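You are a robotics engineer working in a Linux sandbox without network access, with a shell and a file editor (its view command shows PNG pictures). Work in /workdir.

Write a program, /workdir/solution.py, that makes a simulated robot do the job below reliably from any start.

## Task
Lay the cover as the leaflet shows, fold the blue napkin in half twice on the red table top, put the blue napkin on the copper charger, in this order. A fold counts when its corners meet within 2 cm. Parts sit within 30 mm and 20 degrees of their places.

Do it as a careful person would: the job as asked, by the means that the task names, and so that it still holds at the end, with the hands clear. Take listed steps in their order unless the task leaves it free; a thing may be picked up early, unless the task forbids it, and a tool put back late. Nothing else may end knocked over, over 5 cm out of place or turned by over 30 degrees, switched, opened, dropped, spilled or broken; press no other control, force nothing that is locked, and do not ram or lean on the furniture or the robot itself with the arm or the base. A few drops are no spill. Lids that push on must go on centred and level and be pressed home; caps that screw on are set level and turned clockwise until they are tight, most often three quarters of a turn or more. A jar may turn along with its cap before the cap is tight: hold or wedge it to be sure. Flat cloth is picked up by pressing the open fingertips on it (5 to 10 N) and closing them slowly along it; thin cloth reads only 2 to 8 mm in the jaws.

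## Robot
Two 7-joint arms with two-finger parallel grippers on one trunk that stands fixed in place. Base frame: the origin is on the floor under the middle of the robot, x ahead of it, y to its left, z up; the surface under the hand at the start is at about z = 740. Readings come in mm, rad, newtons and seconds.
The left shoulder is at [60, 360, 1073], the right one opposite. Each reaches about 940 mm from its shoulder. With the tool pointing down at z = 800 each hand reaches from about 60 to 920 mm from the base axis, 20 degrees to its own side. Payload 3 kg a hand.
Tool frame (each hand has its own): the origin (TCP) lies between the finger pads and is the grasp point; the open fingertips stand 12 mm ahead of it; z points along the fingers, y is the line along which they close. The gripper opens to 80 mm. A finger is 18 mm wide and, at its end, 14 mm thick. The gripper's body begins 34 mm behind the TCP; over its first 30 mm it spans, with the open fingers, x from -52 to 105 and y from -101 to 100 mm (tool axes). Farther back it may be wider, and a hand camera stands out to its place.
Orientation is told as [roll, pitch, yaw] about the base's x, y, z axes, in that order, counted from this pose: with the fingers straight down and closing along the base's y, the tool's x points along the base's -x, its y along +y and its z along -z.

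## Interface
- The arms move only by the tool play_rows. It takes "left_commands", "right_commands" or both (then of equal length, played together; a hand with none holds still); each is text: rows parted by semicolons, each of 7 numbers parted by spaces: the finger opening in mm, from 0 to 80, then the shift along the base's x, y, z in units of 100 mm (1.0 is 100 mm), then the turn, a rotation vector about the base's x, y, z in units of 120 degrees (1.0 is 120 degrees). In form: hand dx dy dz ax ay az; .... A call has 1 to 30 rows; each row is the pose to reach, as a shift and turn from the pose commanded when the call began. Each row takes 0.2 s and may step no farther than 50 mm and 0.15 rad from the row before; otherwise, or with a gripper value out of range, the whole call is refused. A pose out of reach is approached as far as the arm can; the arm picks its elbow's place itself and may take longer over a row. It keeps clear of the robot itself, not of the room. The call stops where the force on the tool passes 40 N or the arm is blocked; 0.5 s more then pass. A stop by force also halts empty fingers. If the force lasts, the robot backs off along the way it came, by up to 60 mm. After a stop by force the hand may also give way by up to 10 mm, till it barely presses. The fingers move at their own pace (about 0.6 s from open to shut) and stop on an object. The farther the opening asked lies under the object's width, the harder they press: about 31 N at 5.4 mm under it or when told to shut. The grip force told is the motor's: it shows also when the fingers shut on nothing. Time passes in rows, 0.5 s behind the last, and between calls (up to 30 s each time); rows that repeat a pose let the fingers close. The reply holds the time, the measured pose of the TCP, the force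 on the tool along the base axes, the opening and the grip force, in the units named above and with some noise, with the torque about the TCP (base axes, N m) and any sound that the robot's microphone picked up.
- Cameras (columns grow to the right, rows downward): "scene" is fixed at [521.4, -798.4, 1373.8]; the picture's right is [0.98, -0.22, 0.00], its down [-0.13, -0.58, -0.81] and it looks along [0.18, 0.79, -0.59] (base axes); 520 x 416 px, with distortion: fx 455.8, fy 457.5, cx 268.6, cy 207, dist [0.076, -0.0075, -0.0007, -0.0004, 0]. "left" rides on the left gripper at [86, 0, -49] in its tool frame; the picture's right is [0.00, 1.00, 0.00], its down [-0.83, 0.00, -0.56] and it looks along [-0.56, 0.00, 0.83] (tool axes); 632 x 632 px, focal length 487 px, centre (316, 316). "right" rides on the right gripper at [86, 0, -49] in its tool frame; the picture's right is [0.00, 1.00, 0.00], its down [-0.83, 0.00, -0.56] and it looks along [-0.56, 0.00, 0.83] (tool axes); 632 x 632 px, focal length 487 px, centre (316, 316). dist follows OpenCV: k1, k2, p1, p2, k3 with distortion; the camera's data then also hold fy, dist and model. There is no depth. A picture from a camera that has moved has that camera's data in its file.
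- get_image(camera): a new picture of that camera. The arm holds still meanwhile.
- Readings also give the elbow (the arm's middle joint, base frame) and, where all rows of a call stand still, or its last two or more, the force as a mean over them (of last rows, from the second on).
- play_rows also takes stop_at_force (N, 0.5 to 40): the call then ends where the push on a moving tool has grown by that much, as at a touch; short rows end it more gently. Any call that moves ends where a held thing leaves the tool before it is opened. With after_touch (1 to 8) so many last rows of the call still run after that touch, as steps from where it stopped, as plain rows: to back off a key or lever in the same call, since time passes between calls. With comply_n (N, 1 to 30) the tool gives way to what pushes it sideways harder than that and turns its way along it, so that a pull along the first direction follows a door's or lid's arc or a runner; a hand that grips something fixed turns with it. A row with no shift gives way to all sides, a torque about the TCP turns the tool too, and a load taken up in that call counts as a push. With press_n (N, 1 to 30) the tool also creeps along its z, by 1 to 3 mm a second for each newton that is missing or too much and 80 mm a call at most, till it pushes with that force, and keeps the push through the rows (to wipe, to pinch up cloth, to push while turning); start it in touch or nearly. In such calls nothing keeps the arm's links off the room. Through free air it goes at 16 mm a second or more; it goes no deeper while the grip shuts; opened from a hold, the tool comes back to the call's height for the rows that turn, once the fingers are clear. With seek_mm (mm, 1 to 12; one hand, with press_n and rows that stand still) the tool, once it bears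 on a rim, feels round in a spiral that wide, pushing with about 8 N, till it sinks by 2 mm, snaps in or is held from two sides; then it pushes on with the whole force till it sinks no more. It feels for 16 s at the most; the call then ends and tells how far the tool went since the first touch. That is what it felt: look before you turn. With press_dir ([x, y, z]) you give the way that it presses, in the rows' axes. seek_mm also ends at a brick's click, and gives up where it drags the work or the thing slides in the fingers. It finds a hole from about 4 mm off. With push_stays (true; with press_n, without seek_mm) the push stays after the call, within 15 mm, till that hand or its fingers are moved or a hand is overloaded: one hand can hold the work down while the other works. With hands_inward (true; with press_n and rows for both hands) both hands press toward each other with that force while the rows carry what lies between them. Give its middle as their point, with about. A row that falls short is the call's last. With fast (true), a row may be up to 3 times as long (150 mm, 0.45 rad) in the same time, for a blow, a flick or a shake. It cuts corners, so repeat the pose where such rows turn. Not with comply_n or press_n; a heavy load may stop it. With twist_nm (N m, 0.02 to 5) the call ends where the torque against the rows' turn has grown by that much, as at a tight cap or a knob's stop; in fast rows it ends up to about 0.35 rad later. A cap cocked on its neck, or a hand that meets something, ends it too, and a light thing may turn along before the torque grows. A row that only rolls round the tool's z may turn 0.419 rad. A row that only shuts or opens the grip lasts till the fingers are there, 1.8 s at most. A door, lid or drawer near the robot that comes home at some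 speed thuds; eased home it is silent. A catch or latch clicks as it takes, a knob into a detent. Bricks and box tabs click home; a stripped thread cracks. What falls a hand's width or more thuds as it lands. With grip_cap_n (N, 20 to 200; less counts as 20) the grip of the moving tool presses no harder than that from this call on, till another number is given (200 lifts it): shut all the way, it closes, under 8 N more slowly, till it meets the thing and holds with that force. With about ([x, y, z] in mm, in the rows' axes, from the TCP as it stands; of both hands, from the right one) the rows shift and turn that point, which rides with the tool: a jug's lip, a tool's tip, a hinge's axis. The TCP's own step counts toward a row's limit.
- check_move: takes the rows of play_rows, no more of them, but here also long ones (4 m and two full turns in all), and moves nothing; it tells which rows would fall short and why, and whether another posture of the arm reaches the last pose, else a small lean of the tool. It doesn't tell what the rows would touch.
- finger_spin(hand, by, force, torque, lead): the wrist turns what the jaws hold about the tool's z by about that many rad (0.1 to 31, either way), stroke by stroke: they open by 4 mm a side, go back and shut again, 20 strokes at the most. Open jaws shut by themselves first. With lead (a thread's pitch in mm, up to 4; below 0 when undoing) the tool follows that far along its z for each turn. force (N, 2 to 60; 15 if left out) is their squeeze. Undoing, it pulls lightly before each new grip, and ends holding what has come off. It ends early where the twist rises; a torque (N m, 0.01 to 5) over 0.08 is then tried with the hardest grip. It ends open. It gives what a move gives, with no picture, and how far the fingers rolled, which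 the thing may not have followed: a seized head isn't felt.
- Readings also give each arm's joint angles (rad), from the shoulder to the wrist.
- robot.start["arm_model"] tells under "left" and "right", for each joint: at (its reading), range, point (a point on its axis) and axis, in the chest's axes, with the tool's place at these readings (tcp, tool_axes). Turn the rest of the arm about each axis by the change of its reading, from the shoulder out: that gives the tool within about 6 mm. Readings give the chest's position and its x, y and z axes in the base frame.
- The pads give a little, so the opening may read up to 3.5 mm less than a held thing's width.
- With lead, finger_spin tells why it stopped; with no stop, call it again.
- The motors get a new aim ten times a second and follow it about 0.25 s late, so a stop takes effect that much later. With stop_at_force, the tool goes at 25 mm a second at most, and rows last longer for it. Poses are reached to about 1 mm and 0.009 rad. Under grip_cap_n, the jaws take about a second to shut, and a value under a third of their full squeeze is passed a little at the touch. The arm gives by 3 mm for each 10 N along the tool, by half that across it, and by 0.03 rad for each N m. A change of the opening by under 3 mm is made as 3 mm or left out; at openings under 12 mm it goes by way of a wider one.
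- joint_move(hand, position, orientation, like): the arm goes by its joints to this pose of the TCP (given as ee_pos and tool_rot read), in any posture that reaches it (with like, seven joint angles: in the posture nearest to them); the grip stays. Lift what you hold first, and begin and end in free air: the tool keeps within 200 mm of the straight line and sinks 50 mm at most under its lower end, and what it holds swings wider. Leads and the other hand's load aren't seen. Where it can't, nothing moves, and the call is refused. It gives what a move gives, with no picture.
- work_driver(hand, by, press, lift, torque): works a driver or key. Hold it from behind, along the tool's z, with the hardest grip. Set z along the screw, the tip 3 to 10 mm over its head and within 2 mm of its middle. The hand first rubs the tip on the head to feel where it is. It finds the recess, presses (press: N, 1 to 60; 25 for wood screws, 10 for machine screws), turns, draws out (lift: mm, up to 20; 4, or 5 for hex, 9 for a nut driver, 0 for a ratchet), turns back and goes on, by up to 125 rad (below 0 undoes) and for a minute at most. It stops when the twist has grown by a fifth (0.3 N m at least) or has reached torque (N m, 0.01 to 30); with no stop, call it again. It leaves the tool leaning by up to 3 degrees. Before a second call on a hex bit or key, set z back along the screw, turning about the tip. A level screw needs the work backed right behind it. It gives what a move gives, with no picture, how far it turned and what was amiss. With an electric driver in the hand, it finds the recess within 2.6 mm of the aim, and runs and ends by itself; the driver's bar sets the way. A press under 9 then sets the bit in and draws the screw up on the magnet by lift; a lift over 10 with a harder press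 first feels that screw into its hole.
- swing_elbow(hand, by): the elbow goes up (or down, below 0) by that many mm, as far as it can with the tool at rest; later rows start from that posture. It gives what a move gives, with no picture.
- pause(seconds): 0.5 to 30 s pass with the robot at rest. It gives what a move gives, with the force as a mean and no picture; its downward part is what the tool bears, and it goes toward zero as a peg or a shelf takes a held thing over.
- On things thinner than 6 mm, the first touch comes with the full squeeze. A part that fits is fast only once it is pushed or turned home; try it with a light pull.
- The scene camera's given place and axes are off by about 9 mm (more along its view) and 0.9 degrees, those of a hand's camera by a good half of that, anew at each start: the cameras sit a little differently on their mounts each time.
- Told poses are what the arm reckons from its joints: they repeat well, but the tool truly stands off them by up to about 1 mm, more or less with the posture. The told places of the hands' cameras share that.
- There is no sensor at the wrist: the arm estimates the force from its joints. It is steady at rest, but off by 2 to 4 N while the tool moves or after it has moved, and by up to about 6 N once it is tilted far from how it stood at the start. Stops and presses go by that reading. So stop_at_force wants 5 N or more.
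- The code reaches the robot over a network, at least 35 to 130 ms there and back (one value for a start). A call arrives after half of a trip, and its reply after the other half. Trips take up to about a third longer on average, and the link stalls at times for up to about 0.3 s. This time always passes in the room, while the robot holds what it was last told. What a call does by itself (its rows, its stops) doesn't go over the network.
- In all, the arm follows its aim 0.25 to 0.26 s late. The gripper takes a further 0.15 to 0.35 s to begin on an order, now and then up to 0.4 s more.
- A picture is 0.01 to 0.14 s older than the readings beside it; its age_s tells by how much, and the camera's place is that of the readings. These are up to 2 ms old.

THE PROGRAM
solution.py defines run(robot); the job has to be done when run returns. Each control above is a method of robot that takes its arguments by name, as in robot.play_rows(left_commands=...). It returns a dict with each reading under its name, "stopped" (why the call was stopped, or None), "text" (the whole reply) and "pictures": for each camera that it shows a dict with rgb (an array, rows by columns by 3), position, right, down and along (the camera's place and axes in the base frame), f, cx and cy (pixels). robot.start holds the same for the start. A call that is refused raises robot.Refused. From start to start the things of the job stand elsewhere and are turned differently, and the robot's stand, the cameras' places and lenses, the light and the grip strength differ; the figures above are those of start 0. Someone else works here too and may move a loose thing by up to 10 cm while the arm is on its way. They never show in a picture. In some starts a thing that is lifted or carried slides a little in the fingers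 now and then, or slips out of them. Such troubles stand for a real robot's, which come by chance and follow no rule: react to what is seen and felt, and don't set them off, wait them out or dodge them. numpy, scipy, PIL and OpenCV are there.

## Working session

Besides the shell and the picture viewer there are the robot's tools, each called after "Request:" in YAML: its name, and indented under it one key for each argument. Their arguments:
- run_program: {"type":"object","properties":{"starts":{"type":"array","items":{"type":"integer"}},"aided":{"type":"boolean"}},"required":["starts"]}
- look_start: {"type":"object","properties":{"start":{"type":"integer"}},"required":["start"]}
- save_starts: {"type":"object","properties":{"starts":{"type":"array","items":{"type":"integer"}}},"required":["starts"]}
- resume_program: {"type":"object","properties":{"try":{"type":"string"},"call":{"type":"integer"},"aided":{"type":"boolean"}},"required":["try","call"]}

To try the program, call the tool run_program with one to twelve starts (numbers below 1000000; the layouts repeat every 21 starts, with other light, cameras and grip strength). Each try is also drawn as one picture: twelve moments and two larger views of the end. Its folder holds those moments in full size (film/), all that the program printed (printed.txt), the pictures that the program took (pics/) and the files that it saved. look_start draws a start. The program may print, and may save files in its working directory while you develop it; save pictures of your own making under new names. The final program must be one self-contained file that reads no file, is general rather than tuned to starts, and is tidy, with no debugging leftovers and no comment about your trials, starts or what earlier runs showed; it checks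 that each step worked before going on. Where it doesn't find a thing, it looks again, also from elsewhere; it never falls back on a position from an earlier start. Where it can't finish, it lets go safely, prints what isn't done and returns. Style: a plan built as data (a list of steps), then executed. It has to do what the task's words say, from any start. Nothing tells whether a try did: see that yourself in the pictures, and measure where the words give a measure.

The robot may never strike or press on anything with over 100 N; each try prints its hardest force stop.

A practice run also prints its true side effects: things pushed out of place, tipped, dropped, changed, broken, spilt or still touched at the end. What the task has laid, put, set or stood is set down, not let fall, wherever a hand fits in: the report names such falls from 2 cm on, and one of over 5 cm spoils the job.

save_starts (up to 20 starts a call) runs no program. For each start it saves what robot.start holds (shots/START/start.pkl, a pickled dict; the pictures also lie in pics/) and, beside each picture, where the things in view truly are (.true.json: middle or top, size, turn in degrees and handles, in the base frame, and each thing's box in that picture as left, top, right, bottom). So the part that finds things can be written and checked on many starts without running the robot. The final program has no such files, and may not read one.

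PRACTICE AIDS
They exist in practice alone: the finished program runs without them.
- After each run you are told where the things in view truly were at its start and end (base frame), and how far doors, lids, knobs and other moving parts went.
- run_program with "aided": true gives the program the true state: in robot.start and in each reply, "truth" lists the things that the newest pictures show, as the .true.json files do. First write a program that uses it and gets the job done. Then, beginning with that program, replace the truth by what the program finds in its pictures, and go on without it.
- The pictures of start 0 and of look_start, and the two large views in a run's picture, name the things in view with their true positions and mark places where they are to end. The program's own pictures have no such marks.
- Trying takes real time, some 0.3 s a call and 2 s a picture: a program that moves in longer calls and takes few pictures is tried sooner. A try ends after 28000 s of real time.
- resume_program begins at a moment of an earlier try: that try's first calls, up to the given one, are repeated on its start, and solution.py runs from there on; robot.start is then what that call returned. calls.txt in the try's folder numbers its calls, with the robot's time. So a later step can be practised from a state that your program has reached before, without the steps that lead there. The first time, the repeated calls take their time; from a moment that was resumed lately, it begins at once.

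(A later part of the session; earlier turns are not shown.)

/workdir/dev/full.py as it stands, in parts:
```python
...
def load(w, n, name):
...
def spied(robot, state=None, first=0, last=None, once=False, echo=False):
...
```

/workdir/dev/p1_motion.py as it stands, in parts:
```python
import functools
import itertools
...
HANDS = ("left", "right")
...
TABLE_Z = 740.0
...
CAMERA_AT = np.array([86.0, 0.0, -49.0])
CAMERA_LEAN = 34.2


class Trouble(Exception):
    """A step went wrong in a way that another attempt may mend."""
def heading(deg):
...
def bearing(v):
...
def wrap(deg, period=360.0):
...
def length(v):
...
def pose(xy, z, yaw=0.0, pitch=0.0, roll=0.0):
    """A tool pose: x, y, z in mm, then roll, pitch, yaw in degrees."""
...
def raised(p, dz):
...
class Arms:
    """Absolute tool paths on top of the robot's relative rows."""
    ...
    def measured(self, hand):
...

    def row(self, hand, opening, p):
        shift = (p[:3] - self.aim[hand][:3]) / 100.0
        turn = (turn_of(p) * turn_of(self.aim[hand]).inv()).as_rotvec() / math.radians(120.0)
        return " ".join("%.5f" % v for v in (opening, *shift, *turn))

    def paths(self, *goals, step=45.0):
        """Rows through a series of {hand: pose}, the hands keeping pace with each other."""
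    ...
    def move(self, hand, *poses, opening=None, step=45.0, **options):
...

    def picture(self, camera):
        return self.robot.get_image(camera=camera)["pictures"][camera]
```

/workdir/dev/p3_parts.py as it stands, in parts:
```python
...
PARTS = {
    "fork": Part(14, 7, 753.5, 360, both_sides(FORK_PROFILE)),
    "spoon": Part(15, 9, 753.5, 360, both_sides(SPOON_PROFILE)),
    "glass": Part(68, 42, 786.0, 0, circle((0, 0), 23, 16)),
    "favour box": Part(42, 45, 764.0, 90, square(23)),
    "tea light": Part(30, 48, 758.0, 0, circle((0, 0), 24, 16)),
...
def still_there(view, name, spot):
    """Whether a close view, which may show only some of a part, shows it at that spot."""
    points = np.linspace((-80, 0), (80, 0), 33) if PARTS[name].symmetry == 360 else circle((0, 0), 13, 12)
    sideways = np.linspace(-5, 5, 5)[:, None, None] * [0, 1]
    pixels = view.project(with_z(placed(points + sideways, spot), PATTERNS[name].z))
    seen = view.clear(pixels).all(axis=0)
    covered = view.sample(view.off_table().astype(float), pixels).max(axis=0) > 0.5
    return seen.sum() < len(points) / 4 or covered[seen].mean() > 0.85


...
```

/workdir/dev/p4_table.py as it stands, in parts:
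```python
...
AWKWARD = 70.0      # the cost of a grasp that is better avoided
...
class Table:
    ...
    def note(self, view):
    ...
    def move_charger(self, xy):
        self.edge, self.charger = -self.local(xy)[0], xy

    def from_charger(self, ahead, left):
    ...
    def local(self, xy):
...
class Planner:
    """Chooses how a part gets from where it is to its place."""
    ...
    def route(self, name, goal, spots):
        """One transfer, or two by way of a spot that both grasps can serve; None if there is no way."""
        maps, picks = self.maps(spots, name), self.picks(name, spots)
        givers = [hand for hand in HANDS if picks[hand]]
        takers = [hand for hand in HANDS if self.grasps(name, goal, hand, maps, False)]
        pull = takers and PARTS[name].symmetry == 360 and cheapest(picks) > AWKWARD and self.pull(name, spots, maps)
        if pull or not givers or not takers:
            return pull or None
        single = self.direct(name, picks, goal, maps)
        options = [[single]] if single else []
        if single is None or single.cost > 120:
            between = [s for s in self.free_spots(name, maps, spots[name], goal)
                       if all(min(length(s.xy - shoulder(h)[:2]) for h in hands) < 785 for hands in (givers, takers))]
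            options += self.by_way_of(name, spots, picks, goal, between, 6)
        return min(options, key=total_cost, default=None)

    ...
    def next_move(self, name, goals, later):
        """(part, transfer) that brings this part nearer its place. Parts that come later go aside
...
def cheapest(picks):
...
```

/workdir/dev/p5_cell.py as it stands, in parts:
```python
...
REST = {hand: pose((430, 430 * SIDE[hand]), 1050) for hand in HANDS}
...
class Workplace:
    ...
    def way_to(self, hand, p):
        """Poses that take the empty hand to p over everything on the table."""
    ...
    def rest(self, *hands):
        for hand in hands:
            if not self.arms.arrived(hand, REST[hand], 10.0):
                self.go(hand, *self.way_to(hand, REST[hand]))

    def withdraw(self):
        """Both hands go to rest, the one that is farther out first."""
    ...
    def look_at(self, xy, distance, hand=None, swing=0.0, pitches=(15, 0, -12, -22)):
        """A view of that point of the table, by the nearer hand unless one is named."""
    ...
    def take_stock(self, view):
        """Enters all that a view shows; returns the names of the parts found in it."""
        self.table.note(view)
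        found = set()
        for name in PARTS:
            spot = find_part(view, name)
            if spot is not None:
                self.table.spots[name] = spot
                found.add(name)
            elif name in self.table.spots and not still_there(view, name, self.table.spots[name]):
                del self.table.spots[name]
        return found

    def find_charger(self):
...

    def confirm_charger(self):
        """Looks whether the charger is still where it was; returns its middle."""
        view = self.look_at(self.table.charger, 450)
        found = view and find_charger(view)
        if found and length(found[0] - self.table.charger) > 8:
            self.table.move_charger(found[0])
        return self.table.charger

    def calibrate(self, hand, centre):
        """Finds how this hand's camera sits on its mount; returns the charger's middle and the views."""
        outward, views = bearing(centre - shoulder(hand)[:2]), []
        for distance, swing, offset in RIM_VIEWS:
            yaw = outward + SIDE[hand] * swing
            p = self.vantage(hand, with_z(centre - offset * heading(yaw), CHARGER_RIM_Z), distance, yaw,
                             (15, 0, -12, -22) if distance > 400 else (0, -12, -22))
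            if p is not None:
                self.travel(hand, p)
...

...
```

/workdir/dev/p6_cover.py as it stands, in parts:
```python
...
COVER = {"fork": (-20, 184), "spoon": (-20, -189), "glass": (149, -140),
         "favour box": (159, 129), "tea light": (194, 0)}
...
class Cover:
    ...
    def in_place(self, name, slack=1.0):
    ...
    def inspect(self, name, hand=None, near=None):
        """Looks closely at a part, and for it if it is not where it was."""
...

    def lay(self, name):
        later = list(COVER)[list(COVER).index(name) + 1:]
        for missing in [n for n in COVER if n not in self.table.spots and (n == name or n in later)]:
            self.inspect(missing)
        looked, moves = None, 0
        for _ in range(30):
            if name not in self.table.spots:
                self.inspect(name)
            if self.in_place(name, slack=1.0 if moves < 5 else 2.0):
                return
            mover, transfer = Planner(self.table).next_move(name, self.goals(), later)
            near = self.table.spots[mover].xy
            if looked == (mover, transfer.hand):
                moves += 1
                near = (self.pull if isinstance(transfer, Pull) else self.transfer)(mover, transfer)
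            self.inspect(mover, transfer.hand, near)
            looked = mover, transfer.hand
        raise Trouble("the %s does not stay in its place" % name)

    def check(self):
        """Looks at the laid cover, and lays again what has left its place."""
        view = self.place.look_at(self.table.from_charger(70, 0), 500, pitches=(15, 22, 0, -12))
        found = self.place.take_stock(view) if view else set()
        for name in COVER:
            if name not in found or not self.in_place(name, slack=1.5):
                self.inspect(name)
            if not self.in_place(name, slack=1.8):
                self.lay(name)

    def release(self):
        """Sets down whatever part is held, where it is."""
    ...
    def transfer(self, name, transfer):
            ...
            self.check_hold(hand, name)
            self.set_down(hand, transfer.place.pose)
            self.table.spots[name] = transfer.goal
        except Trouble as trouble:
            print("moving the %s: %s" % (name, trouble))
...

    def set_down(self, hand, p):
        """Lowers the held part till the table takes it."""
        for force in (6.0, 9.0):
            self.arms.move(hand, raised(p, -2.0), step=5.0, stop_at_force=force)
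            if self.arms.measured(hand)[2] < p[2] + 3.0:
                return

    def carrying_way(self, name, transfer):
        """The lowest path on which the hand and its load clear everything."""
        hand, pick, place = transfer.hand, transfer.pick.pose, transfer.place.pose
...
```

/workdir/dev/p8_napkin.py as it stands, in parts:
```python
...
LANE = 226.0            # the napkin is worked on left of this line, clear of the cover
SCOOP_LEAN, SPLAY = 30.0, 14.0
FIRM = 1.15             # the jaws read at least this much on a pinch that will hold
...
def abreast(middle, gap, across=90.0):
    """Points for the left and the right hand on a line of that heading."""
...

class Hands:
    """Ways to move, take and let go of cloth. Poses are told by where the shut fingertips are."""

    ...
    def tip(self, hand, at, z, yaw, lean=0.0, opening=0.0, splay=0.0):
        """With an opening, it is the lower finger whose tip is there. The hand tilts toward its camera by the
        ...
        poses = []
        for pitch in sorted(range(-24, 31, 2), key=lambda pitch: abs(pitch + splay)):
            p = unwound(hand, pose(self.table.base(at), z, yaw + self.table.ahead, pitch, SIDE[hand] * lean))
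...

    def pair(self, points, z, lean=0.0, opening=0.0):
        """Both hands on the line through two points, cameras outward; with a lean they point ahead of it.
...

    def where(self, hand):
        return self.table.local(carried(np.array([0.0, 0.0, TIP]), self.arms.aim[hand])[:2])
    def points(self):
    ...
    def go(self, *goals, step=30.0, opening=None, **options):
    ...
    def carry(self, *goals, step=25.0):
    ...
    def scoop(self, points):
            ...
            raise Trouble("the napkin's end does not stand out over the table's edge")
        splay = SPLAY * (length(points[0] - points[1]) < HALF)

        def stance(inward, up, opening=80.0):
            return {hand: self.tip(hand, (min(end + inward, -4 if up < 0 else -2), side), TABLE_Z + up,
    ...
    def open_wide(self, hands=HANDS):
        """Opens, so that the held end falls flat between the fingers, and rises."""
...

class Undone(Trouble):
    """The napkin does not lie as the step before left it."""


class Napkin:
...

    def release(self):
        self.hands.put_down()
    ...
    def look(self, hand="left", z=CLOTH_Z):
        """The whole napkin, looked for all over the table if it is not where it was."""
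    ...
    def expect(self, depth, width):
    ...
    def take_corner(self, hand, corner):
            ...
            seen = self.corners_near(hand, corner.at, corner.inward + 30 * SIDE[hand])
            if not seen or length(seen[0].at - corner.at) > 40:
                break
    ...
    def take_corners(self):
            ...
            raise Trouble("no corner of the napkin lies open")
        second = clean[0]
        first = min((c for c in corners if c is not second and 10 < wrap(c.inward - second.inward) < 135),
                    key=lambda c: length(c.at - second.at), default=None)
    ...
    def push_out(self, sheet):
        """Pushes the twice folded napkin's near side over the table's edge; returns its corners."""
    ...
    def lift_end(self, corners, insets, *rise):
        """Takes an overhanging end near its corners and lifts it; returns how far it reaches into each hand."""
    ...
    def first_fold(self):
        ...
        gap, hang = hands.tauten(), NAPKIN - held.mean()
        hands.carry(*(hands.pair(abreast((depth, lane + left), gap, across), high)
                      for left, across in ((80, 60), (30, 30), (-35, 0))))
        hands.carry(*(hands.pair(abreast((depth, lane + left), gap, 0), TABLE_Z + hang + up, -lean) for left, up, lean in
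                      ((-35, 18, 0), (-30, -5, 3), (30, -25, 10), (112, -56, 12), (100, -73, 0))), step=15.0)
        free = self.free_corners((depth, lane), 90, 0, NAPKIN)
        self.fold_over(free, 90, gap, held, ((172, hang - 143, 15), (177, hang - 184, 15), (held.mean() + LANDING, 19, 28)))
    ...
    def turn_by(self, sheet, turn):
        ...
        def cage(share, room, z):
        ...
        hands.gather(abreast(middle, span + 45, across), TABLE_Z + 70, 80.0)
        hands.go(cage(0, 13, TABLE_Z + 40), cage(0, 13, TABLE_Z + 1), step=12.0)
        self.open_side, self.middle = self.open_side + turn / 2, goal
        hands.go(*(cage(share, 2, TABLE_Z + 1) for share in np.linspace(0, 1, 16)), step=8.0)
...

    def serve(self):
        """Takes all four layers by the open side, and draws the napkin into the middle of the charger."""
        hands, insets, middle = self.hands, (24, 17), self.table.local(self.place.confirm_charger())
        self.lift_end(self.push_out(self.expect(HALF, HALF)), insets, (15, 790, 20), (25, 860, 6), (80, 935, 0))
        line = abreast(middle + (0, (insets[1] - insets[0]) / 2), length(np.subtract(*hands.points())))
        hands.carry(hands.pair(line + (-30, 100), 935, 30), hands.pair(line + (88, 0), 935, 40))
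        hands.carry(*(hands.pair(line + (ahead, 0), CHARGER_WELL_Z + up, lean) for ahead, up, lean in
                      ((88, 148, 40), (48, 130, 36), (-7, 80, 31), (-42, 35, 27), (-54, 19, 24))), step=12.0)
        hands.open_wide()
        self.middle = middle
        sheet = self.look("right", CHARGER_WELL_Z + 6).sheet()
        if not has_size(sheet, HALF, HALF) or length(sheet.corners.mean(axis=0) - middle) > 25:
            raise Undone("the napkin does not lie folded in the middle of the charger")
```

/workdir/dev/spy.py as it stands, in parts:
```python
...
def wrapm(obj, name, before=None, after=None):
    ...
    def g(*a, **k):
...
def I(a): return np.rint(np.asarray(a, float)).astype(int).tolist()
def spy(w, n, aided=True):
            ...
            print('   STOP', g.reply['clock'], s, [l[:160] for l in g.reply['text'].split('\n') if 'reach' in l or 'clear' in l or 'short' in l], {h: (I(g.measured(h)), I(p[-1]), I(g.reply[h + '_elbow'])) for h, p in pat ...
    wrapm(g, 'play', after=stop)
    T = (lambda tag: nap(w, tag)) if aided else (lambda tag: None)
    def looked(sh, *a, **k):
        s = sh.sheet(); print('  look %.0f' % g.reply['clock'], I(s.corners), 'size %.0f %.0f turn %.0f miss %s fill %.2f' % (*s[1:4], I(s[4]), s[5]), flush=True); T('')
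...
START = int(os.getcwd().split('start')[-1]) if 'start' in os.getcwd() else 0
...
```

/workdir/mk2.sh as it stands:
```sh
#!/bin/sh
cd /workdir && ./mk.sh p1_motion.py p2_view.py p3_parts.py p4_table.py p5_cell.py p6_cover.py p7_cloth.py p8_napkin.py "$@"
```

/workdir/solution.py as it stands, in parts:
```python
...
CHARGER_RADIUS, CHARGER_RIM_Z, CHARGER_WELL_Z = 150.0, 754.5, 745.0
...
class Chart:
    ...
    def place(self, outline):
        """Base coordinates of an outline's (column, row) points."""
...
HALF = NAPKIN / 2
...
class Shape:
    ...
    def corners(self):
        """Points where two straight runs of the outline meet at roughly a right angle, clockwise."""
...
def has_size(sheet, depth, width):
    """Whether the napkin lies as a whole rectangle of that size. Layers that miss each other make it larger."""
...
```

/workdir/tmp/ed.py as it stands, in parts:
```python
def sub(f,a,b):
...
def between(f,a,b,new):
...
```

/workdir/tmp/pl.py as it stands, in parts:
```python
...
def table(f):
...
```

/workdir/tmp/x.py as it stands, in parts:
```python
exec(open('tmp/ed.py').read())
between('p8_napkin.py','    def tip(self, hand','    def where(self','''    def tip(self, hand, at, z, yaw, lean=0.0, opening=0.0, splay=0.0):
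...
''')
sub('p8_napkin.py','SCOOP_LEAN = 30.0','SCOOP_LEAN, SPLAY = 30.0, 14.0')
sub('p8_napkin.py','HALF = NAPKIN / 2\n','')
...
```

View /workdir/tmp/a.png

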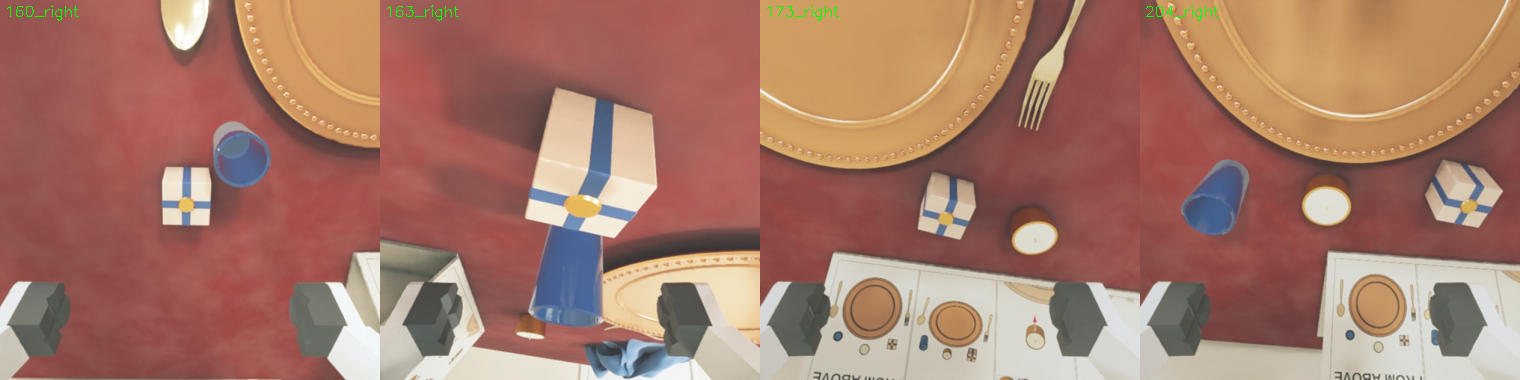

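```bash
cd /workdir && cp -r dev dev_067 && python3 - <<'E'
exec(open('tmp/ed.py').read())
# arms
sub('p1_motion.py','''    def row(self, hand, opening, p):''','''    def can_play(self, paths):
        """Whether the arms, from their present postures, can follow these rows."""
        commands = {hand + "_commands": "; ".join(self.row(hand, self.opening[hand], p) for p in path[:30])
                    for hand, path in paths.items()}
        return "fall short" not in self.robot.check_move(**commands)["text"]

    def row(self, hand, opening, p):''')
sub('p3_parts.py','sideways = np.linspace(-5, 5, 5)','sideways = np.linspace(-9, 9, 7)')
sub('p4_table.py','''        self.edge, self.charger = -self.local(xy)[0], xy
''','''        self.edge, self.charger = self.edge and -self.local(xy)[0], xy
''')
sub('p4_table.py','''        pull = takers and PARTS[name].symmetry == 360 and cheapest(picks) > AWKWARD and self.pull(name, spots, maps)
''','''        awkward = cheapest(picks) > (AWKWARD if length(spots[name].xy - goal.xy) > 60 else 1000.0)
        pull = takers and awkward and PARTS[name].symmetry == 360 and self.pull(name, spots, maps)
''')
sub('p5_cell.py','''        self.table.note(view)
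        found = set()
''','''        self.table.note(view)
        charger, found = find_charger(view), set()
        if charger and length(charger[0] - self.table.charger) > 10:
            self.table.move_charger(charger[0])
''')
between('p5_cell.py','    def confirm_charger','    def calibrate','''    def review(self):
        """Looks at the charger and what stands round it; returns the names of the parts found."""
        view = self.look_at(self.table.from_charger(70, 0), 500, pitches=(15, 22, 0, -12))
        return self.take_stock(view) if view else set()

''')
between('p6_cover.py','    def lay(self','    def release','''    def lay(self, name):
        later = list(COVER)[list(COVER).index(name) + 1:]
        self.place.review()
        for missing in [n for n in COVER if n not in self.table.spots]:
            self.inspect(missing)
        looked, moves = set(), 0
        for _ in range(30):
            if name not in self.table.spots:
                self.inspect(name)
            if self.in_place(name, slack=1.0 if moves < 5 else 2.0):
                return
            mover, transfer = Planner(self.table).next_move(name, self.goals(), later)
            near = self.table.spots[mover].xy
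            if (mover, transfer.hand) in looked:
                looked, moves = set(), moves + 1
                near = (self.pull if isinstance(transfer, Pull) else self.transfer)(mover, transfer)
            self.inspect(mover, transfer.hand, near)
            looked.add((mover, transfer.hand))
        raise Trouble("the %s does not stay in its place" % name)

    def check(self):
        """Looks at the laid cover, and lays again what has left its place."""
        found = self.place.review()
        for name in COVER:
            if name not in found or not self.in_place(name, slack=1.5):
                self.inspect(name)
            if not self.in_place(name, slack=1.8):
                self.lay(name)

''')
sub('p6_cover.py','''            self.set_down(hand, transfer.place.pose)
            self.table.spots[name] = transfer.goal
''','''            if self.set_down(hand, transfer.place.pose):
                self.table.spots[name] = transfer.goal
            else:
                self.place.go(hand, *way[::-1])
                raise Trouble("something is in the way at its place")
''')
between('p6_cover.py','    def set_down','    def carrying_way','''    def set_down(self, hand, p):
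        """Lowers the held part till it stands; returns whether it is the table that takes it."""
        for force in (6.0, 9.0):
            self.arms.move(hand, raised(p, -2.0), step=5.0, stop_at_force=force)
            if self.arms.measured(hand)[2] < p[2] + 3.0:
                break
        return self.arms.measured(hand)[2] < p[2] + 7.0

''')
# hands
sub('p8_napkin.py','SCOOP_LEAN, SPLAY = 30.0, 14.0','SCOOP_LEAN = 30.0')
sub('p8_napkin.py','''class Hands:
''','''def splay_for(points):
    """Hands that are close together tilt outward by this much, to keep the wrists apart."""
    gap = length(points[0] - points[1])
    return np.interp(gap, (95, 122), (19, 14)) if gap < HALF + 10 else 0.0


class Hands:
''')
between('p8_napkin.py','    def pair(self','    def where','''    def pair(self, points, z, lean=0.0, opening=0.0, wider=0.0):
        """Both hands on the line through two points, cameras outward; with a lean they point ahead of it."""
        across, splay = bearing(points[0] - points[1]), splay_for(points) + wider
        return {hand: self.tip(hand, at, z, across + turn, lean, opening, splay)
                for hand, at, turn in zip(HANDS, points, (180, 0))}

''')
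sub('p8_napkin.py','''        for pitch in sorted(range(-24, 31, 2), key=lambda pitch: abs(pitch + splay)):''','''        for pitch in sorted([-splay, *range(-24, 31, 2)], key=lambda pitch: abs(pitch + splay)):''')
sub('p8_napkin.py','''        splay = SPLAY * (length(points[0] - points[1]) < HALF)

        def stance''','''        splay = splay_for(points)

        def stance''')
sub('p8_napkin.py','''        second = clean[0]
''','''        second = min(clean, key=lambda c: c.shading)
''')
sub('p8_napkin.py','''            if not seen or length(seen[0].at - corner.at) > 40:''','''            if not seen or length(seen[0].at - corner.at) > 65:''')
sub('p8_napkin.py','''        hands.carry(*(hands.pair(abreast((depth, lane + left), gap, across), high)
                      for left, across in ((80, 60), (30, 30), (-35, 0))))
        hands.carry(*(hands.pair(abreast((depth, lane + left), gap, 0), TABLE_Z + hang + up, -lean) for left, up, lean in
                      ((-35, 18, 0), (-30, -5, 3), (30, -25, 10), (112, -56, 12), (100, -73, 0))), step=15.0)
''','''        hands.carry(*(hands.pair(abreast((depth, lane + left), gap, across), high)
                      for left, across in ((80, 60), (30, 30), (-45, 0))))
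        hands.carry(*(hands.pair(abreast((depth, lane + left), gap, 0), TABLE_Z + hang + up, -lean) for left, up, lean in
                      ((-45, 13, 0), (0, 1, 4), (40, -8, 8), (80, -28, 11), (120, -56, 12), (108, -73, 0))), step=15.0)
''')
sub('p8_napkin.py','''        hands.go(cage(0, 13, TABLE_Z + 40), cage(0, 13, TABLE_Z + 1), step=12.0)
''','''        hands.go(cage(0, 13, TABLE_Z + 40), cage(0, 13, TABLE_Z + 9), step=12.0)
        hands.go(cage(0, 13, TABLE_Z + 1), step=2.0)
''')
between('p8_napkin.py','    def serve',None,'''    def serve(self):
        """Takes all four layers by the open side, and draws the napkin into the middle of the charger."""
        self.place.review()
        hands, insets, middle = self.hands, (24, 17), self.table.local(self.table.charger)
        self.lift_end(self.push_out(self.expect(HALF, HALF)), insets, (15, 790, 20), (25, 860, 6), (80, 935, 0))
        gap = length(np.subtract(*hands.points()))

        def way(turn, wider):
            return [hands.pair(abreast(middle + ahead * heading(turn) + (0, aside), gap, 90 + turn),
                               CHARGER_WELL_Z + up, lean, wider=wider * (up > 100)) for ahead, aside, up, lean in SERVING]

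        ways = [way(turn, wider) for turn, wider in ((-4, 2), (-10, 4), (0, 5), (-17, 5))]
        goals = next((w for w in ways if self.arms.can_play(self.arms.paths(*w))), ways[1])
        hands.carry(*goals[:2])
        hands.carry(*goals[2:], step=12.0)
        hands.open_wide()
        self.middle = middle
        sheet = self.look("right", CHARGER_WELL_Z + 6).sheet()
        if not has_size(sheet, HALF, HALF) or length(sheet.corners.mean(axis=0) - middle) > 25:
            raise Undone("the napkin does not lie folded in the middle of the charger")
''')
sub('p8_napkin.py','''

class Undone''','''# The fingertips' way onto the charger: ahead of and left of its middle, height over its well, lean.
SERVING = ((-30, 100, 190, 24), (88, 3, 190, 32), (88, 3, 148, 32), (48, 3, 130, 32),
           (-7, 3, 80, 30), (-42, 3, 35, 27), (-54, 3, 19, 24))


class Undone''')
sub('spy.py','''    wrapm(g, 'play', after=stop)
''','''    wrapm(g, 'play', after=stop)
    wrapm(g, 'can_play', after=lambda r, p: print('   can', r, [I(g.reply[h + '_elbow']) for h in HANDS], flush=True))
''')
E
cat > dev/e16.py <<'E'


def run(robot):
    call, first, last = {17: (283, 11, 12), 11: (312, 11, 12), 19: (274, 10, 12)}[START]
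    spied(robot, '/workdir/runs/066_start%d/s_%d.pkl' % (START, call), first, last, once=True, echo=True)
E
./mk2.sh p9_job.py spy.py full.py e16.py; grep -n SPLAY solution.py
```

```text
1933 ../solution.py
```

Request:
resume_program:
  try: "066_start17"
  call: 283
  aided: true

```text
start 17: the program ran to its end; ended at 588 s after 33 calls; force stops 0; side effects: none; picture: runs/068_start17/film.png
truly, at the start (base frame, mm): dessert fork middle [882.0, 181.0, 746.0], turned -104.0 degrees; dessert spoon middle [756.0, 203.0, 747.0], turned -93.0 degrees; blue shot glass middle [702.0, 33.0, 774.0], turned -123.0 degrees; pink favour box middle [801.0, -474.0, 761.0], turned -84.0 degrees; gold tea light middle [785.0, -49.0, 755.0], turned -119.0 degrees; blue napkin middle [588.0, 120.0, 758.0], its own corners [[619.0, 204.0, 742.0], [673.0, 74.0, 741.0], [638.0, 4.0, 741.0], [505.0, 128.0, 741.0]], 29% lying open; red table top top [810.0, -100.0, 740.0], turned -90.0 degrees; cover charger top [650.0, -270.0, 745.0], turned -90.0 degrees; copper charger middle [650.0, -270.0, 747.0], turned -90.0 degrees; leaflet middle [1002.0, -268.0, 873.0], turned -88.0 degrees
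truly, at the end (base frame, mm): dessert fork middle [632.0, -86.0, 746.0], turned 0.0 degrees; dessert spoon middle [628.0, -463.0, 747.0], turned -1.0 degrees; blue shot glass middle [799.0, -412.0, 774.0], turned -138.0 degrees; pink favour box middle [811.0, -142.0, 761.0], turned 180.0 degrees; gold tea light middle [842.0, -273.0, 755.0], turned -135.0 degrees; blue napkin middle [649.0, 80.0, 743.0], its own corners [[725.0, -6.0, 745.0], [718.0, -2.0, 745.0], [736.0, 1.0, 741.0], [726.0, -1.0, 741.0]], 26% lying open; red table top top [810.0, -100.0, 740.0], turned -90.0 degrees; cover charger top [650.0, -270.0, 745.0], turned -90.0 degrees; copper charger middle [650.0, -270.0, 747.0], turned -90.0 degrees; leaflet middle [1002.0, -268.0, 873.0], turned -88.0 degrees
== 11 put the napkin on the charger  call 0 T 529
  look 540 [[35, 532], [27, 368], [195, 361], [203, 526]] size 168 165 turn -3 miss [2, 2, 3, 3] fill 0.99
    T 540  [[25, 364, 1], [28, 367, 1], [24, 369, 5], [31, 368, 5]] open 0.26 top 15 sides [7, 3, 6, 7] max 7
    end [-22, 521] expected [-18, 532]
    end [-24, 358] expected [-18, 368]
  scoop [[-22, 497], [-24, 375]]
    T 556 before [[-19, 356, -7], [-17, 359, -7], [-23, 361, 0], [-17, 360, 2]] open 0.26 top 15 sides [10, 3, 9, 6] max 10
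   widths [3.5, 3.3]
   can False [[197, 594, 1256], [112, -116, 1284]]
   can False [[197, 594, 1256], [112, -116, 1284]]
   can False [[197, 594, 1256], [112, -116, 1284]]
   can False [[197, 594, 1256], [112, -116, 1284]]
   STOP 574.4 fell short ['left hand out of reach, approached as far as the arm can: row 16 (row 16: joint 1 at its end (1 is at the shoulder); short by 5.0 mm and 0.0 rad)'] {'left': ([658, -130, 945, 26, -18, -100], [742, -218, 945, 32, -18, -100], [386, 369, 1085]), 'right': ([638, -261, 945, -26, -18, 80], [720, -345, 945, -32, -18, 80], [169, -200, 1336])}
put the napkin on the charger: the hands did not get there (fell short)
  let go [[230, 409], [230, 283]] [3.5, 3.1]
    T 583 held [[230, 266, 57], [229, 269, 51], [231, 273, 63], [230, 270, 54]] open 0.2 top 63 sides [5, 6, 12, 9] max 12

UNDONE ['11@574 the hands did not get there (fell short)']
```

```bash
cd /workdir && cat > dev/e18.py <<'E'


def run(robot):
    call = {17: 283, 11: 312}[START]
    cp = Arms.can_play
    def info(g): return [(I(g.reply[h + '_elbow']), np.round(g.reply[h + '_joint angles'], 1).tolist()) for h in HANDS]
    st = {'n': 0}
    def can(self, paths):
        if st['n'] == 0:
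            print(info(self))
            for by in (60, 100):
                self.reply = self.robot.swing_elbow(hand='left', by=by)
                print(self.reply['text'][:200].replace('\n', ' | '), info(self), cp(self, paths))
        st['n'] += 1
        return cp(self, paths)
    Arms.can_play = can
    print([[np.round(j['range'], 2).tolist() for j in robot.start['arm_model']['left']['joints']]] if 'arm_model' in robot.start else '')
    spied(robot, '/workdir/runs/066_start%d/s_%d.pkl' % (START, call), 11, 12, once=True, echo=True)
E
python3 - <<'E'
import pickle
s=pickle.load(open('/workdir/shots/0/start.pkl','rb'))
print(s['arm_model']['left'])
E
./mk2.sh p9_job.py spy.py full.py e18.py
```

```text
{'at': [0.00262, -0.13299, 0.08308, 2.44486, 0.01553, 0.82694, 0.07557], 'range': [[-2.86234, 2.86234], [-1.72788, 1.72788], [-2.86234, 2.86234], [0.10472, 3.03687], [-2.86234, 2.86234], [-0.57596, 3.12414], [-3.64774, 2.07694]], 'point': [[60.0, 360.0, 0.0], [60.0, 360.0, 0.0], [18.1, 360.1, 313.2], [99.6, 353.1, 324.1], [437.4, 326.5, 125.6], [437.4, 326.5, 125.6], [525.4, 319.9, 18.8]], 'axis': [[0.0, 0.0, -1.0], [0.0026, 1.0, 0.0], [0.1326, -0.0003, -0.9912], [0.0848, 0.9963, 0.011], [-0.7354, 0.0551, 0.6754], [0.0743, 0.9972, -0.0005], [-0.0023, 0.0007, 1.0]], 'slides': [False, False, False, False, False, False, False], 'tcp': [525.7, 319.8, -81.2], 'tool_axes': [[-1.0, -0.0012, -0.0023], [-0.0012, 1.0, -0.0007], [0.0023, -0.0007, -1.0]]}
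1946 ../solution.py
```

Request:
resume_program:
  try: "066_start17"
  call: 283
  aided: true

```text
start 17: the program crashed; ended at 529 s after 0 calls; force stops 0; side effects: none; picture: runs/069_start17/film.png
truly, at the start (base frame, mm): dessert fork middle [882.0, 181.0, 746.0], turned -104.0 degrees; dessert spoon middle [756.0, 203.0, 747.0], turned -93.0 degrees; blue shot glass middle [702.0, 33.0, 774.0], turned -123.0 degrees; pink favour box middle [801.0, -474.0, 761.0], turned -84.0 degrees; gold tea light middle [785.0, -49.0, 755.0], turned -119.0 degrees; blue napkin middle [588.0, 120.0, 758.0], its own corners [[619.0, 204.0, 742.0], [673.0, 74.0, 741.0], [638.0, 4.0, 741.0], [505.0, 128.0, 741.0]], 29% lying open; red table top top [810.0, -100.0, 740.0], turned -90.0 degrees; cover charger top [650.0, -270.0, 745.0], turned -90.0 degrees; copper charger middle [650.0, -270.0, 747.0], turned -90.0 degrees; leaflet middle [1002.0, -268.0, 873.0], turned -88.0 degrees
truly, at the end (base frame, mm): dessert fork middle [632.0, -86.0, 746.0], turned 0.0 degrees; dessert spoon middle [628.0, -463.0, 747.0], turned -1.0 degrees; blue shot glass middle [799.0, -412.0, 774.0], turned -138.0 degrees; pink favour box middle [811.0, -142.0, 761.0], turned 180.0 degrees; gold tea light middle [842.0, -273.0, 755.0], turned -135.0 degrees; blue napkin middle [562.0, 173.0, 742.0], its own corners [[477.0, 95.0, 741.0], [480.0, 97.0, 741.0], [476.0, 100.0, 745.0], [483.0, 98.0, 745.0]], 26% lying open; red table top top [810.0, -100.0, 740.0], turned -90.0 degrees; cover charger top [650.0, -270.0, 745.0], turned -90.0 degrees; copper charger middle [650.0, -270.0, 747.0], turned -90.0 degrees
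Traceback (most recent call last):
  File "solution.py", line 1945, in run
    print([[np.round(j['range'], 2).tolist() for j in robot.start['arm_model']['left']['joints']]] if 'arm_model' in robot.start else '')
                                                      ~~~~~~~~~~~~~~~~~~~~~~~~~~~~~~~~^^^^^^^^^^
KeyError: 'joints'
```

```bash
cd /workdir && sed -i '/arm_model/d' dev/e18.py && ./mk2.sh p9_job.py spy.py full.py e18.py
```

```text
1945 ../solution.py
```

Request:
resume_program:
  try: "066_start17"
  call: 283
  aided: true

```text
start 17: the program ran to its end; ended at 590 s after 37 calls; force stops 0; side effects: none; picture: runs/070_start17/film.png
truly, at the start (base frame, mm): dessert fork middle [882.0, 181.0, 746.0], turned -104.0 degrees; dessert spoon middle [756.0, 203.0, 747.0], turned -93.0 degrees; blue shot glass middle [702.0, 33.0, 774.0], turned -123.0 degrees; pink favour box middle [801.0, -474.0, 761.0], turned -84.0 degrees; gold tea light middle [785.0, -49.0, 755.0], turned -119.0 degrees; blue napkin middle [588.0, 120.0, 758.0], its own corners [[619.0, 204.0, 742.0], [673.0, 74.0, 741.0], [638.0, 4.0, 741.0], [505.0, 128.0, 741.0]], 29% lying open; red table top top [810.0, -100.0, 740.0], turned -90.0 degrees; cover charger top [650.0, -270.0, 745.0], turned -90.0 degrees; copper charger middle [650.0, -270.0, 747.0], turned -90.0 degrees; leaflet middle [1002.0, -268.0, 873.0], turned -88.0 degrees
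truly, at the end (base frame, mm): dessert fork middle [632.0, -86.0, 746.0], turned 0.0 degrees; dessert spoon middle [628.0, -463.0, 747.0], turned -1.0 degrees; blue shot glass middle [799.0, -412.0, 774.0], turned -138.0 degrees; pink favour box middle [811.0, -142.0, 761.0], turned 180.0 degrees; gold tea light middle [842.0, -273.0, 755.0], turned -135.0 degrees; blue napkin middle [650.0, 80.0, 744.0], its own corners [[725.0, -7.0, 746.0], [720.0, -3.0, 746.0], [734.0, 0.0, 741.0], [724.0, -2.0, 741.0]], 26% lying open; red table top top [810.0, -100.0, 740.0], turned -90.0 degrees; cover charger top [650.0, -270.0, 745.0], turned -90.0 degrees; copper charger middle [650.0, -270.0, 747.0], turned -90.0 degrees; leaflet middle [1002.0, -268.0, 873.0], turned -88.0 degrees
 [[-18, 355, -6], [-16, 357, -6], [-22, 360, 2], [-16, 359, 3]] open 0.26 top 15 sides [10, 2, 10, 6] max 10
   widths [3.7, 3.1]
[([198, 593, 1256], [1.8, -1.0, -1.6, 2.4, -0.9, 1.0, -0.7]), ([113, -117, 1285], [-1.5, -0.7, 2.1, 1.8, 1.0, 1.0, -1.4])]
clock: 570.4 | left_ee_pos: [533.0, 230.5, 947.1] | left_tool_rot: [0.0, -0.244, -1.578] | left_wrist_force: [-2.3, -1.1, -1.6] | left_torque: [0.0, -0.21, 0.1] | left_width: 3.5 | left_grip_force: 29.4 | left_join [([185, 544, 1312], [1.8, -0.7, -1.6, 2.4, -0.7, 0.8, -0.9]), ([113, -117, 1285], [-1.5, -0.7, 2.1, 1.8, 1.0, 1.0, -1.4])] False
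clock: 572.0 | left_ee_pos: [532.8, 229.8, 947.4] | left_tool_rot: [0.0, -0.244, -1.578] | left_wrist_force: [-1.6, -2.4, -1.9] | left_torque: [0.24, -0.11, -0.02] | left_width: 3.5 | left_grip_force: 29.3 | left_j [([164, 449, 1370], [1.8, -0.3, -1.6, 2.4, -0.2, 0.7, -1.2]), ([113, -117, 1285], [-1.5, -0.7, 2.1, 1.8, 1.0, 1.0, -1.4])] False
   can False [[164, 449, 1370], [113, -117, 1285]]
   can False [[164, 449, 1370], [113, -117, 1285]]
   can False [[164, 449, 1370], [113, -117, 1285]]
   can False [[164, 449, 1370], [113, -117, 1285]]
   STOP 577.6 fell short ['left hand out of reach, approached as far as the arm can: row 16 (row 16: joint 1 at its end (1 is at the shoulder); short by 5.0 mm and 0.0 rad)'] {'left': ([658, -130, 945, 26, -18, -100], [742, -218, 945, 32, -18, -100], [386, 370, 1081]), 'right': ([638, -261, 945, -26, -18, 80], [720, -345, 945, -32, -18, 80], [168, -201, 1337])}
put the napkin on the charger: the hands did not get there (fell short)
  let go [[230, 409], [230, 283]] [3.5, 3.1]
    T 585 held [[230, 265, 56], [230, 269, 52], [231, 272, 62], [231, 270, 54]] open 0.19 top 62 sides [5, 5, 10, 8] max 10

UNDONE ['11@578 the hands did not get there (fell short)']
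```

```bash
cd /workdir && cat > dev/e18.py <<'E'


def run(robot):
    call = {17: 283, 11: 312}[START]
    pl = Arms.play
    f = open('q.txt', 'w')
    def play(self, paths, *a, **k):
        r = pl(self, paths, *a, **k)
        print('%.0f' % self.reply['clock'], *[(I(self.measured(h)), np.round(self.reply[h + '_joint angles'], 1).tolist()) for h in HANDS], file=f, flush=True)
        return r
    Arms.play = play
    spied(robot, '/workdir/runs/066_start%d/s_%d.pkl' % (START, call), 11, 12, once=True)
E
./mk2.sh p9_job.py spy.py full.py e18.py
```

```text
1940 ../solution.py
```

Request:
resume_program:
  try: "066_start17"
  call: 283
  aided: true

```text
start 17: the program ran to its end; ended at 589 s after 33 calls; force stops 0; side effects: none; picture: runs/071_start17/film.png
truly, at the start (base frame, mm): dessert fork middle [882.0, 181.0, 746.0], turned -104.0 degrees; dessert spoon middle [756.0, 203.0, 747.0], turned -93.0 degrees; blue shot glass middle [702.0, 33.0, 774.0], turned -123.0 degrees; pink favour box middle [801.0, -474.0, 761.0], turned -84.0 degrees; gold tea light middle [785.0, -49.0, 755.0], turned -119.0 degrees; blue napkin middle [588.0, 120.0, 758.0], its own corners [[619.0, 204.0, 742.0], [673.0, 74.0, 741.0], [638.0, 4.0, 741.0], [505.0, 128.0, 741.0]], 29% lying open; red table top top [810.0, -100.0, 740.0], turned -90.0 degrees; cover charger top [650.0, -270.0, 745.0], turned -90.0 degrees; copper charger middle [650.0, -270.0, 747.0], turned -90.0 degrees; leaflet middle [1002.0, -268.0, 873.0], turned -88.0 degrees
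truly, at the end (base frame, mm): dessert fork middle [632.0, -86.0, 746.0], turned 0.0 degrees; dessert spoon middle [628.0, -463.0, 747.0], turned -1.0 degrees; blue shot glass middle [799.0, -412.0, 774.0], turned -138.0 degrees; pink favour box middle [811.0, -142.0, 761.0], turned 180.0 degrees; gold tea light middle [842.0, -273.0, 755.0], turned -135.0 degrees; blue napkin middle [648.0, 80.0, 743.0], its own corners [[722.0, -8.0, 745.0], [719.0, -4.0, 745.0], [732.0, 0.0, 741.0], [722.0, -3.0, 741.0]], 26% lying open; red table top top [810.0, -100.0, 740.0], turned -90.0 degrees; cover charger top [650.0, -270.0, 745.0], turned -90.0 degrees; copper charger middle [650.0, -270.0, 747.0], turned -90.0 degrees; leaflet middle [1002.0, -268.0, 873.0], turned -88.0 degrees
UNDONE ['11@576 the hands did not get there (fell short)']
```

```bash
cd /workdir && cat runs/071_start17/q.txt | tr -d ','
```

```text
531 ([430 431 1051 -1 0 0] [2.2 0.7 -2.5 2.6 0.5 1.1 -0.6]) ([431 -430 1050 0 0 0] [-1.2 -0.8 0.9 2.6 0.6 1.2 -0.7])
534 ([430 430 1050 0 0 0] [2.2 0.7 -2.5 2.6 0.5 1.1 -0.6]) ([626 -279 1143 0 15 4] [-2.0 -0.6 1.8 1.5 0.5 1.7 -0.3])
538 ([430 430 1050 0 0 0] [2.2 0.7 -2.5 2.6 0.5 1.1 -0.6]) ([430 -430 1050 0 0 0] [-1.1 -0.8 0.9 2.6 0.6 1.2 -0.7])
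541 ([568 185 1151 0 22 -11] [2.4 -0.4 -1.9 1.6 -0.3 1.8 0.4]) ([431 -430 1050 0 0 0] [-1.1 -0.8 0.9 2.6 0.6 1.2 -0.7])
544 ([675 172 803 0 0 0] [2.6 -1.0 -2.2 1.8 -1.0 0.9 0.8]) ([430 -430 1050 0 0 0] [-1.1 -0.8 0.9 2.6 0.6 1.2 -0.7])
546 ([675 173 753 0 0 0] [2.7 -1.1 -2.3 1.7 -1.1 0.9 0.9]) ([431 -430 1050 0 0 0] [-1.1 -0.8 0.9 2.6 0.6 1.2 -0.7])
550 ([602 173 754 0 0 0] [2.6 -1.0 -2.2 2.0 -1.2 0.8 1.0]) ([431 -430 1050 0 0 0] [-1.1 -0.8 0.9 2.6 0.6 1.2 -0.7])
551 ([615 173 843 0 0 0] [2.5 -0.9 -2.1 2.0 -1.0 0.9 0.9]) ([431 -430 1050 0 0 0] [-1.1 -0.8 0.9 2.6 0.6 1.2 -0.7])
555 ([440 381 892 0 0 -90] [1.3 -0.9 -1.5 2.7 -1.2 1.0 -0.8]) ([439 62 891 0 0 90] [-1.2 -0.7 2.0 2.1 0.8 0.9 -1.3])
557 ([439 251 882 0 -14 -90] [1.6 -1.0 -1.6 2.7 -1.2 0.8 -0.6]) ([438 111 880 0 -14 90] [-1.3 -0.6 2.2 2.1 1.1 0.7 -1.4])
559 ([459 231 804 30 -14 -90] [1.8 -1.1 -2.0 2.7 -2.4 0.7 0.3]) ([461 97 804 -30 -14 89] [-1.3 -0.9 2.4 2.0 1.6 0.1 -1.7])
565 ([479 231 778 30 -14 -90] [1.9 -1.1 -2.0 2.6 -2.4 0.7 0.2]) ([479 95 777 -30 -14 90] [-1.4 -1.0 2.4 2.0 1.8 0.2 -1.8])
568 ([447 227 761 30 -14 -90] [1.9 -1.2 -2.1 2.6 -2.5 0.7 0.3]) ([447 101 762 -30 -14 89] [-1.3 -1.0 2.4 2.0 1.8 0.1 -1.8])
571 ([533 227 947 0 -14 -90] [1.8 -1.0 -1.6 2.4 -0.9 1.0 -0.7]) ([532 100 946 0 -14 90] [-1.5 -0.7 2.1 1.8 1.0 1.0 -1.4])
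576 ([656 -130 945 26 -18 -100] [2.9 -1.5 -1.6 1.6 -1.8 1.1 -0.3]) ([638 -261 945 -26 -18 80] [-1.8 -0.5 2.0 2.3 1.5 0.4 -2.2])
576 ([657 -130 950 26 -18 -100] [2.9 -1.5 -1.6 1.6 -1.8 1.1 -0.3]) ([638 -260 950 -26 -18 80] [-1.8 -0.5 2.0 2.3 1.4 0.4 -2.2])
580 ([493 142 961 0 -14 -90] [2.0 -1.4 -1.4 2.4 -1.3 1.3 -0.3]) ([492 12 962 0 -14 90] [-1.2 -0.5 1.8 2.2 0.9 0.9 -1.5])
581 ([543 142 902 0 -14 -90] [2.1 -1.4 -1.6 2.2 -1.4 1.3 -0.4]) ([542 11 902 0 -14 90] [-1.5 -0.7 2.1 2.0 1.1 0.9 -1.6])
584 ([683 141 791 0 -14 -90] [2.4 -1.5 -1.8 1.7 -1.4 1.1 -0.7]) ([682 10 793 0 -14 90] [-2.0 -1.1 2.3 1.5 1.2 1.0 -1.7])
585 ([683 142 791 0 -14 -90] [2.4 -1.5 -1.8 1.7 -1.4 1.1 -0.7]) ([682 11 792 0 -14 90] [-2.0 -1.1 2.3 1.5 1.2 1.0 -1.7])
588 ([713 142 882 0 -14 -90] [2.4 -1.4 -1.7 1.6 -1.2 1.2 -0.7]) ([712 11 882 0 -14 90] [-2.0 -1.0 2.2 1.4 1.1 1.2 -1.6])
588 ([713 142 882 0 -14 -90] [2.4 -1.4 -1.7 1.6 -1.2 1.2 -0.7]) ([712 11 882 0 -14 90] [-2.0 -1.0 2.2 1.4 1.1 1.2 -1.6])
```

```bash
cd /workdir && python3 - <<'E'
exec(open('tmp/ed.py').read())
sub('p1_motion.py','''    def picture(self, camera):''','''    def untwist(self, hand):
        """Takes the turns out of an arm that has wound itself up; the tool comes back to its pose."""
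        if np.abs(self.reply[hand + "_joint angles"][:5:2]).max() > 0.6:
            p = self.aim[hand]
            with contextlib.suppress(self.robot.Refused):
                self.reply = self.robot.joint_move(hand=hand, position=p[:3].tolist(), like=PLAIN_POSTURE,
                                                   orientation=np.radians(wrap(p[3:])).tolist())
                self.aim[hand] = self.measured(hand)

    def picture(self, camera):''')
sub('p1_motion.py','import functools','import contextlib\nimport functools')
sub('p1_motion.py','''CAMERA_LEAN = 34.2
''','''CAMERA_LEAN = 34.2
PLAIN_POSTURE = [0.0, -0.4, 0.0, 2.6, 0.0, 0.9, 0.0]
''')
sub('p5_cell.py','''                self.go(hand, *self.way_to(hand, REST[hand]))
''','''                self.go(hand, *self.way_to(hand, REST[hand]))
            self.arms.untwist(hand)
''')
sub('p8_napkin.py','''        self.place.review()
        hands, insets''','''        self.place.withdraw()
        self.place.review()
        hands, insets''')
sub('spy.py','''    wrapm(g, 'play', after=stop)
''','''    wrapm(g, 'play', after=stop)
''')
E
./mk2.sh p9_job.py spy.py full.py e18.py
```

```text
1953 ../solution.py
```

Request:
resume_program:
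  try: "066_start17"
  call: 283
  aided: true

```text
start 17: the program ran to its end; ended at 604 s after 35 calls; force stops 0; side effects: none; picture: runs/072_start17/film.png
truly, at the start (base frame, mm): dessert fork middle [882.0, 181.0, 746.0], turned -104.0 degrees; dessert spoon middle [756.0, 203.0, 747.0], turned -93.0 degrees; blue shot glass middle [702.0, 33.0, 774.0], turned -123.0 degrees; pink favour box middle [801.0, -474.0, 761.0], turned -84.0 degrees; gold tea light middle [785.0, -49.0, 755.0], turned -119.0 degrees; blue napkin middle [588.0, 120.0, 758.0], its own corners [[619.0, 204.0, 742.0], [673.0, 74.0, 741.0], [638.0, 4.0, 741.0], [505.0, 128.0, 741.0]], 29% lying open; red table top top [810.0, -100.0, 740.0], turned -90.0 degrees; cover charger top [650.0, -270.0, 745.0], turned -90.0 degrees; copper charger middle [650.0, -270.0, 747.0], turned -90.0 degrees; leaflet middle [1002.0, -268.0, 873.0], turned -88.0 degrees
truly, at the end (base frame, mm): dessert fork middle [632.0, -86.0, 746.0], turned 0.0 degrees; dessert spoon middle [628.0, -463.0, 747.0], turned -1.0 degrees; blue shot glass middle [799.0, -412.0, 774.0], turned -138.0 degrees; pink favour box middle [811.0, -142.0, 761.0], turned 180.0 degrees; gold tea light middle [842.0, -273.0, 755.0], turned -135.0 degrees; blue napkin middle [652.0, -264.0, 747.0], its own corners [[567.0, -343.0, 747.0], [568.0, -340.0, 746.0], [564.0, -336.0, 750.0], [570.0, -339.0, 751.0]], 26% lying open; red table top top [810.0, -100.0, 740.0], turned -90.0 degrees; cover charger top [650.0, -270.0, 745.0], turned -90.0 degrees; copper charger middle [650.0, -270.0, 747.0], turned -90.0 degrees
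DONE ['F4 8']
```

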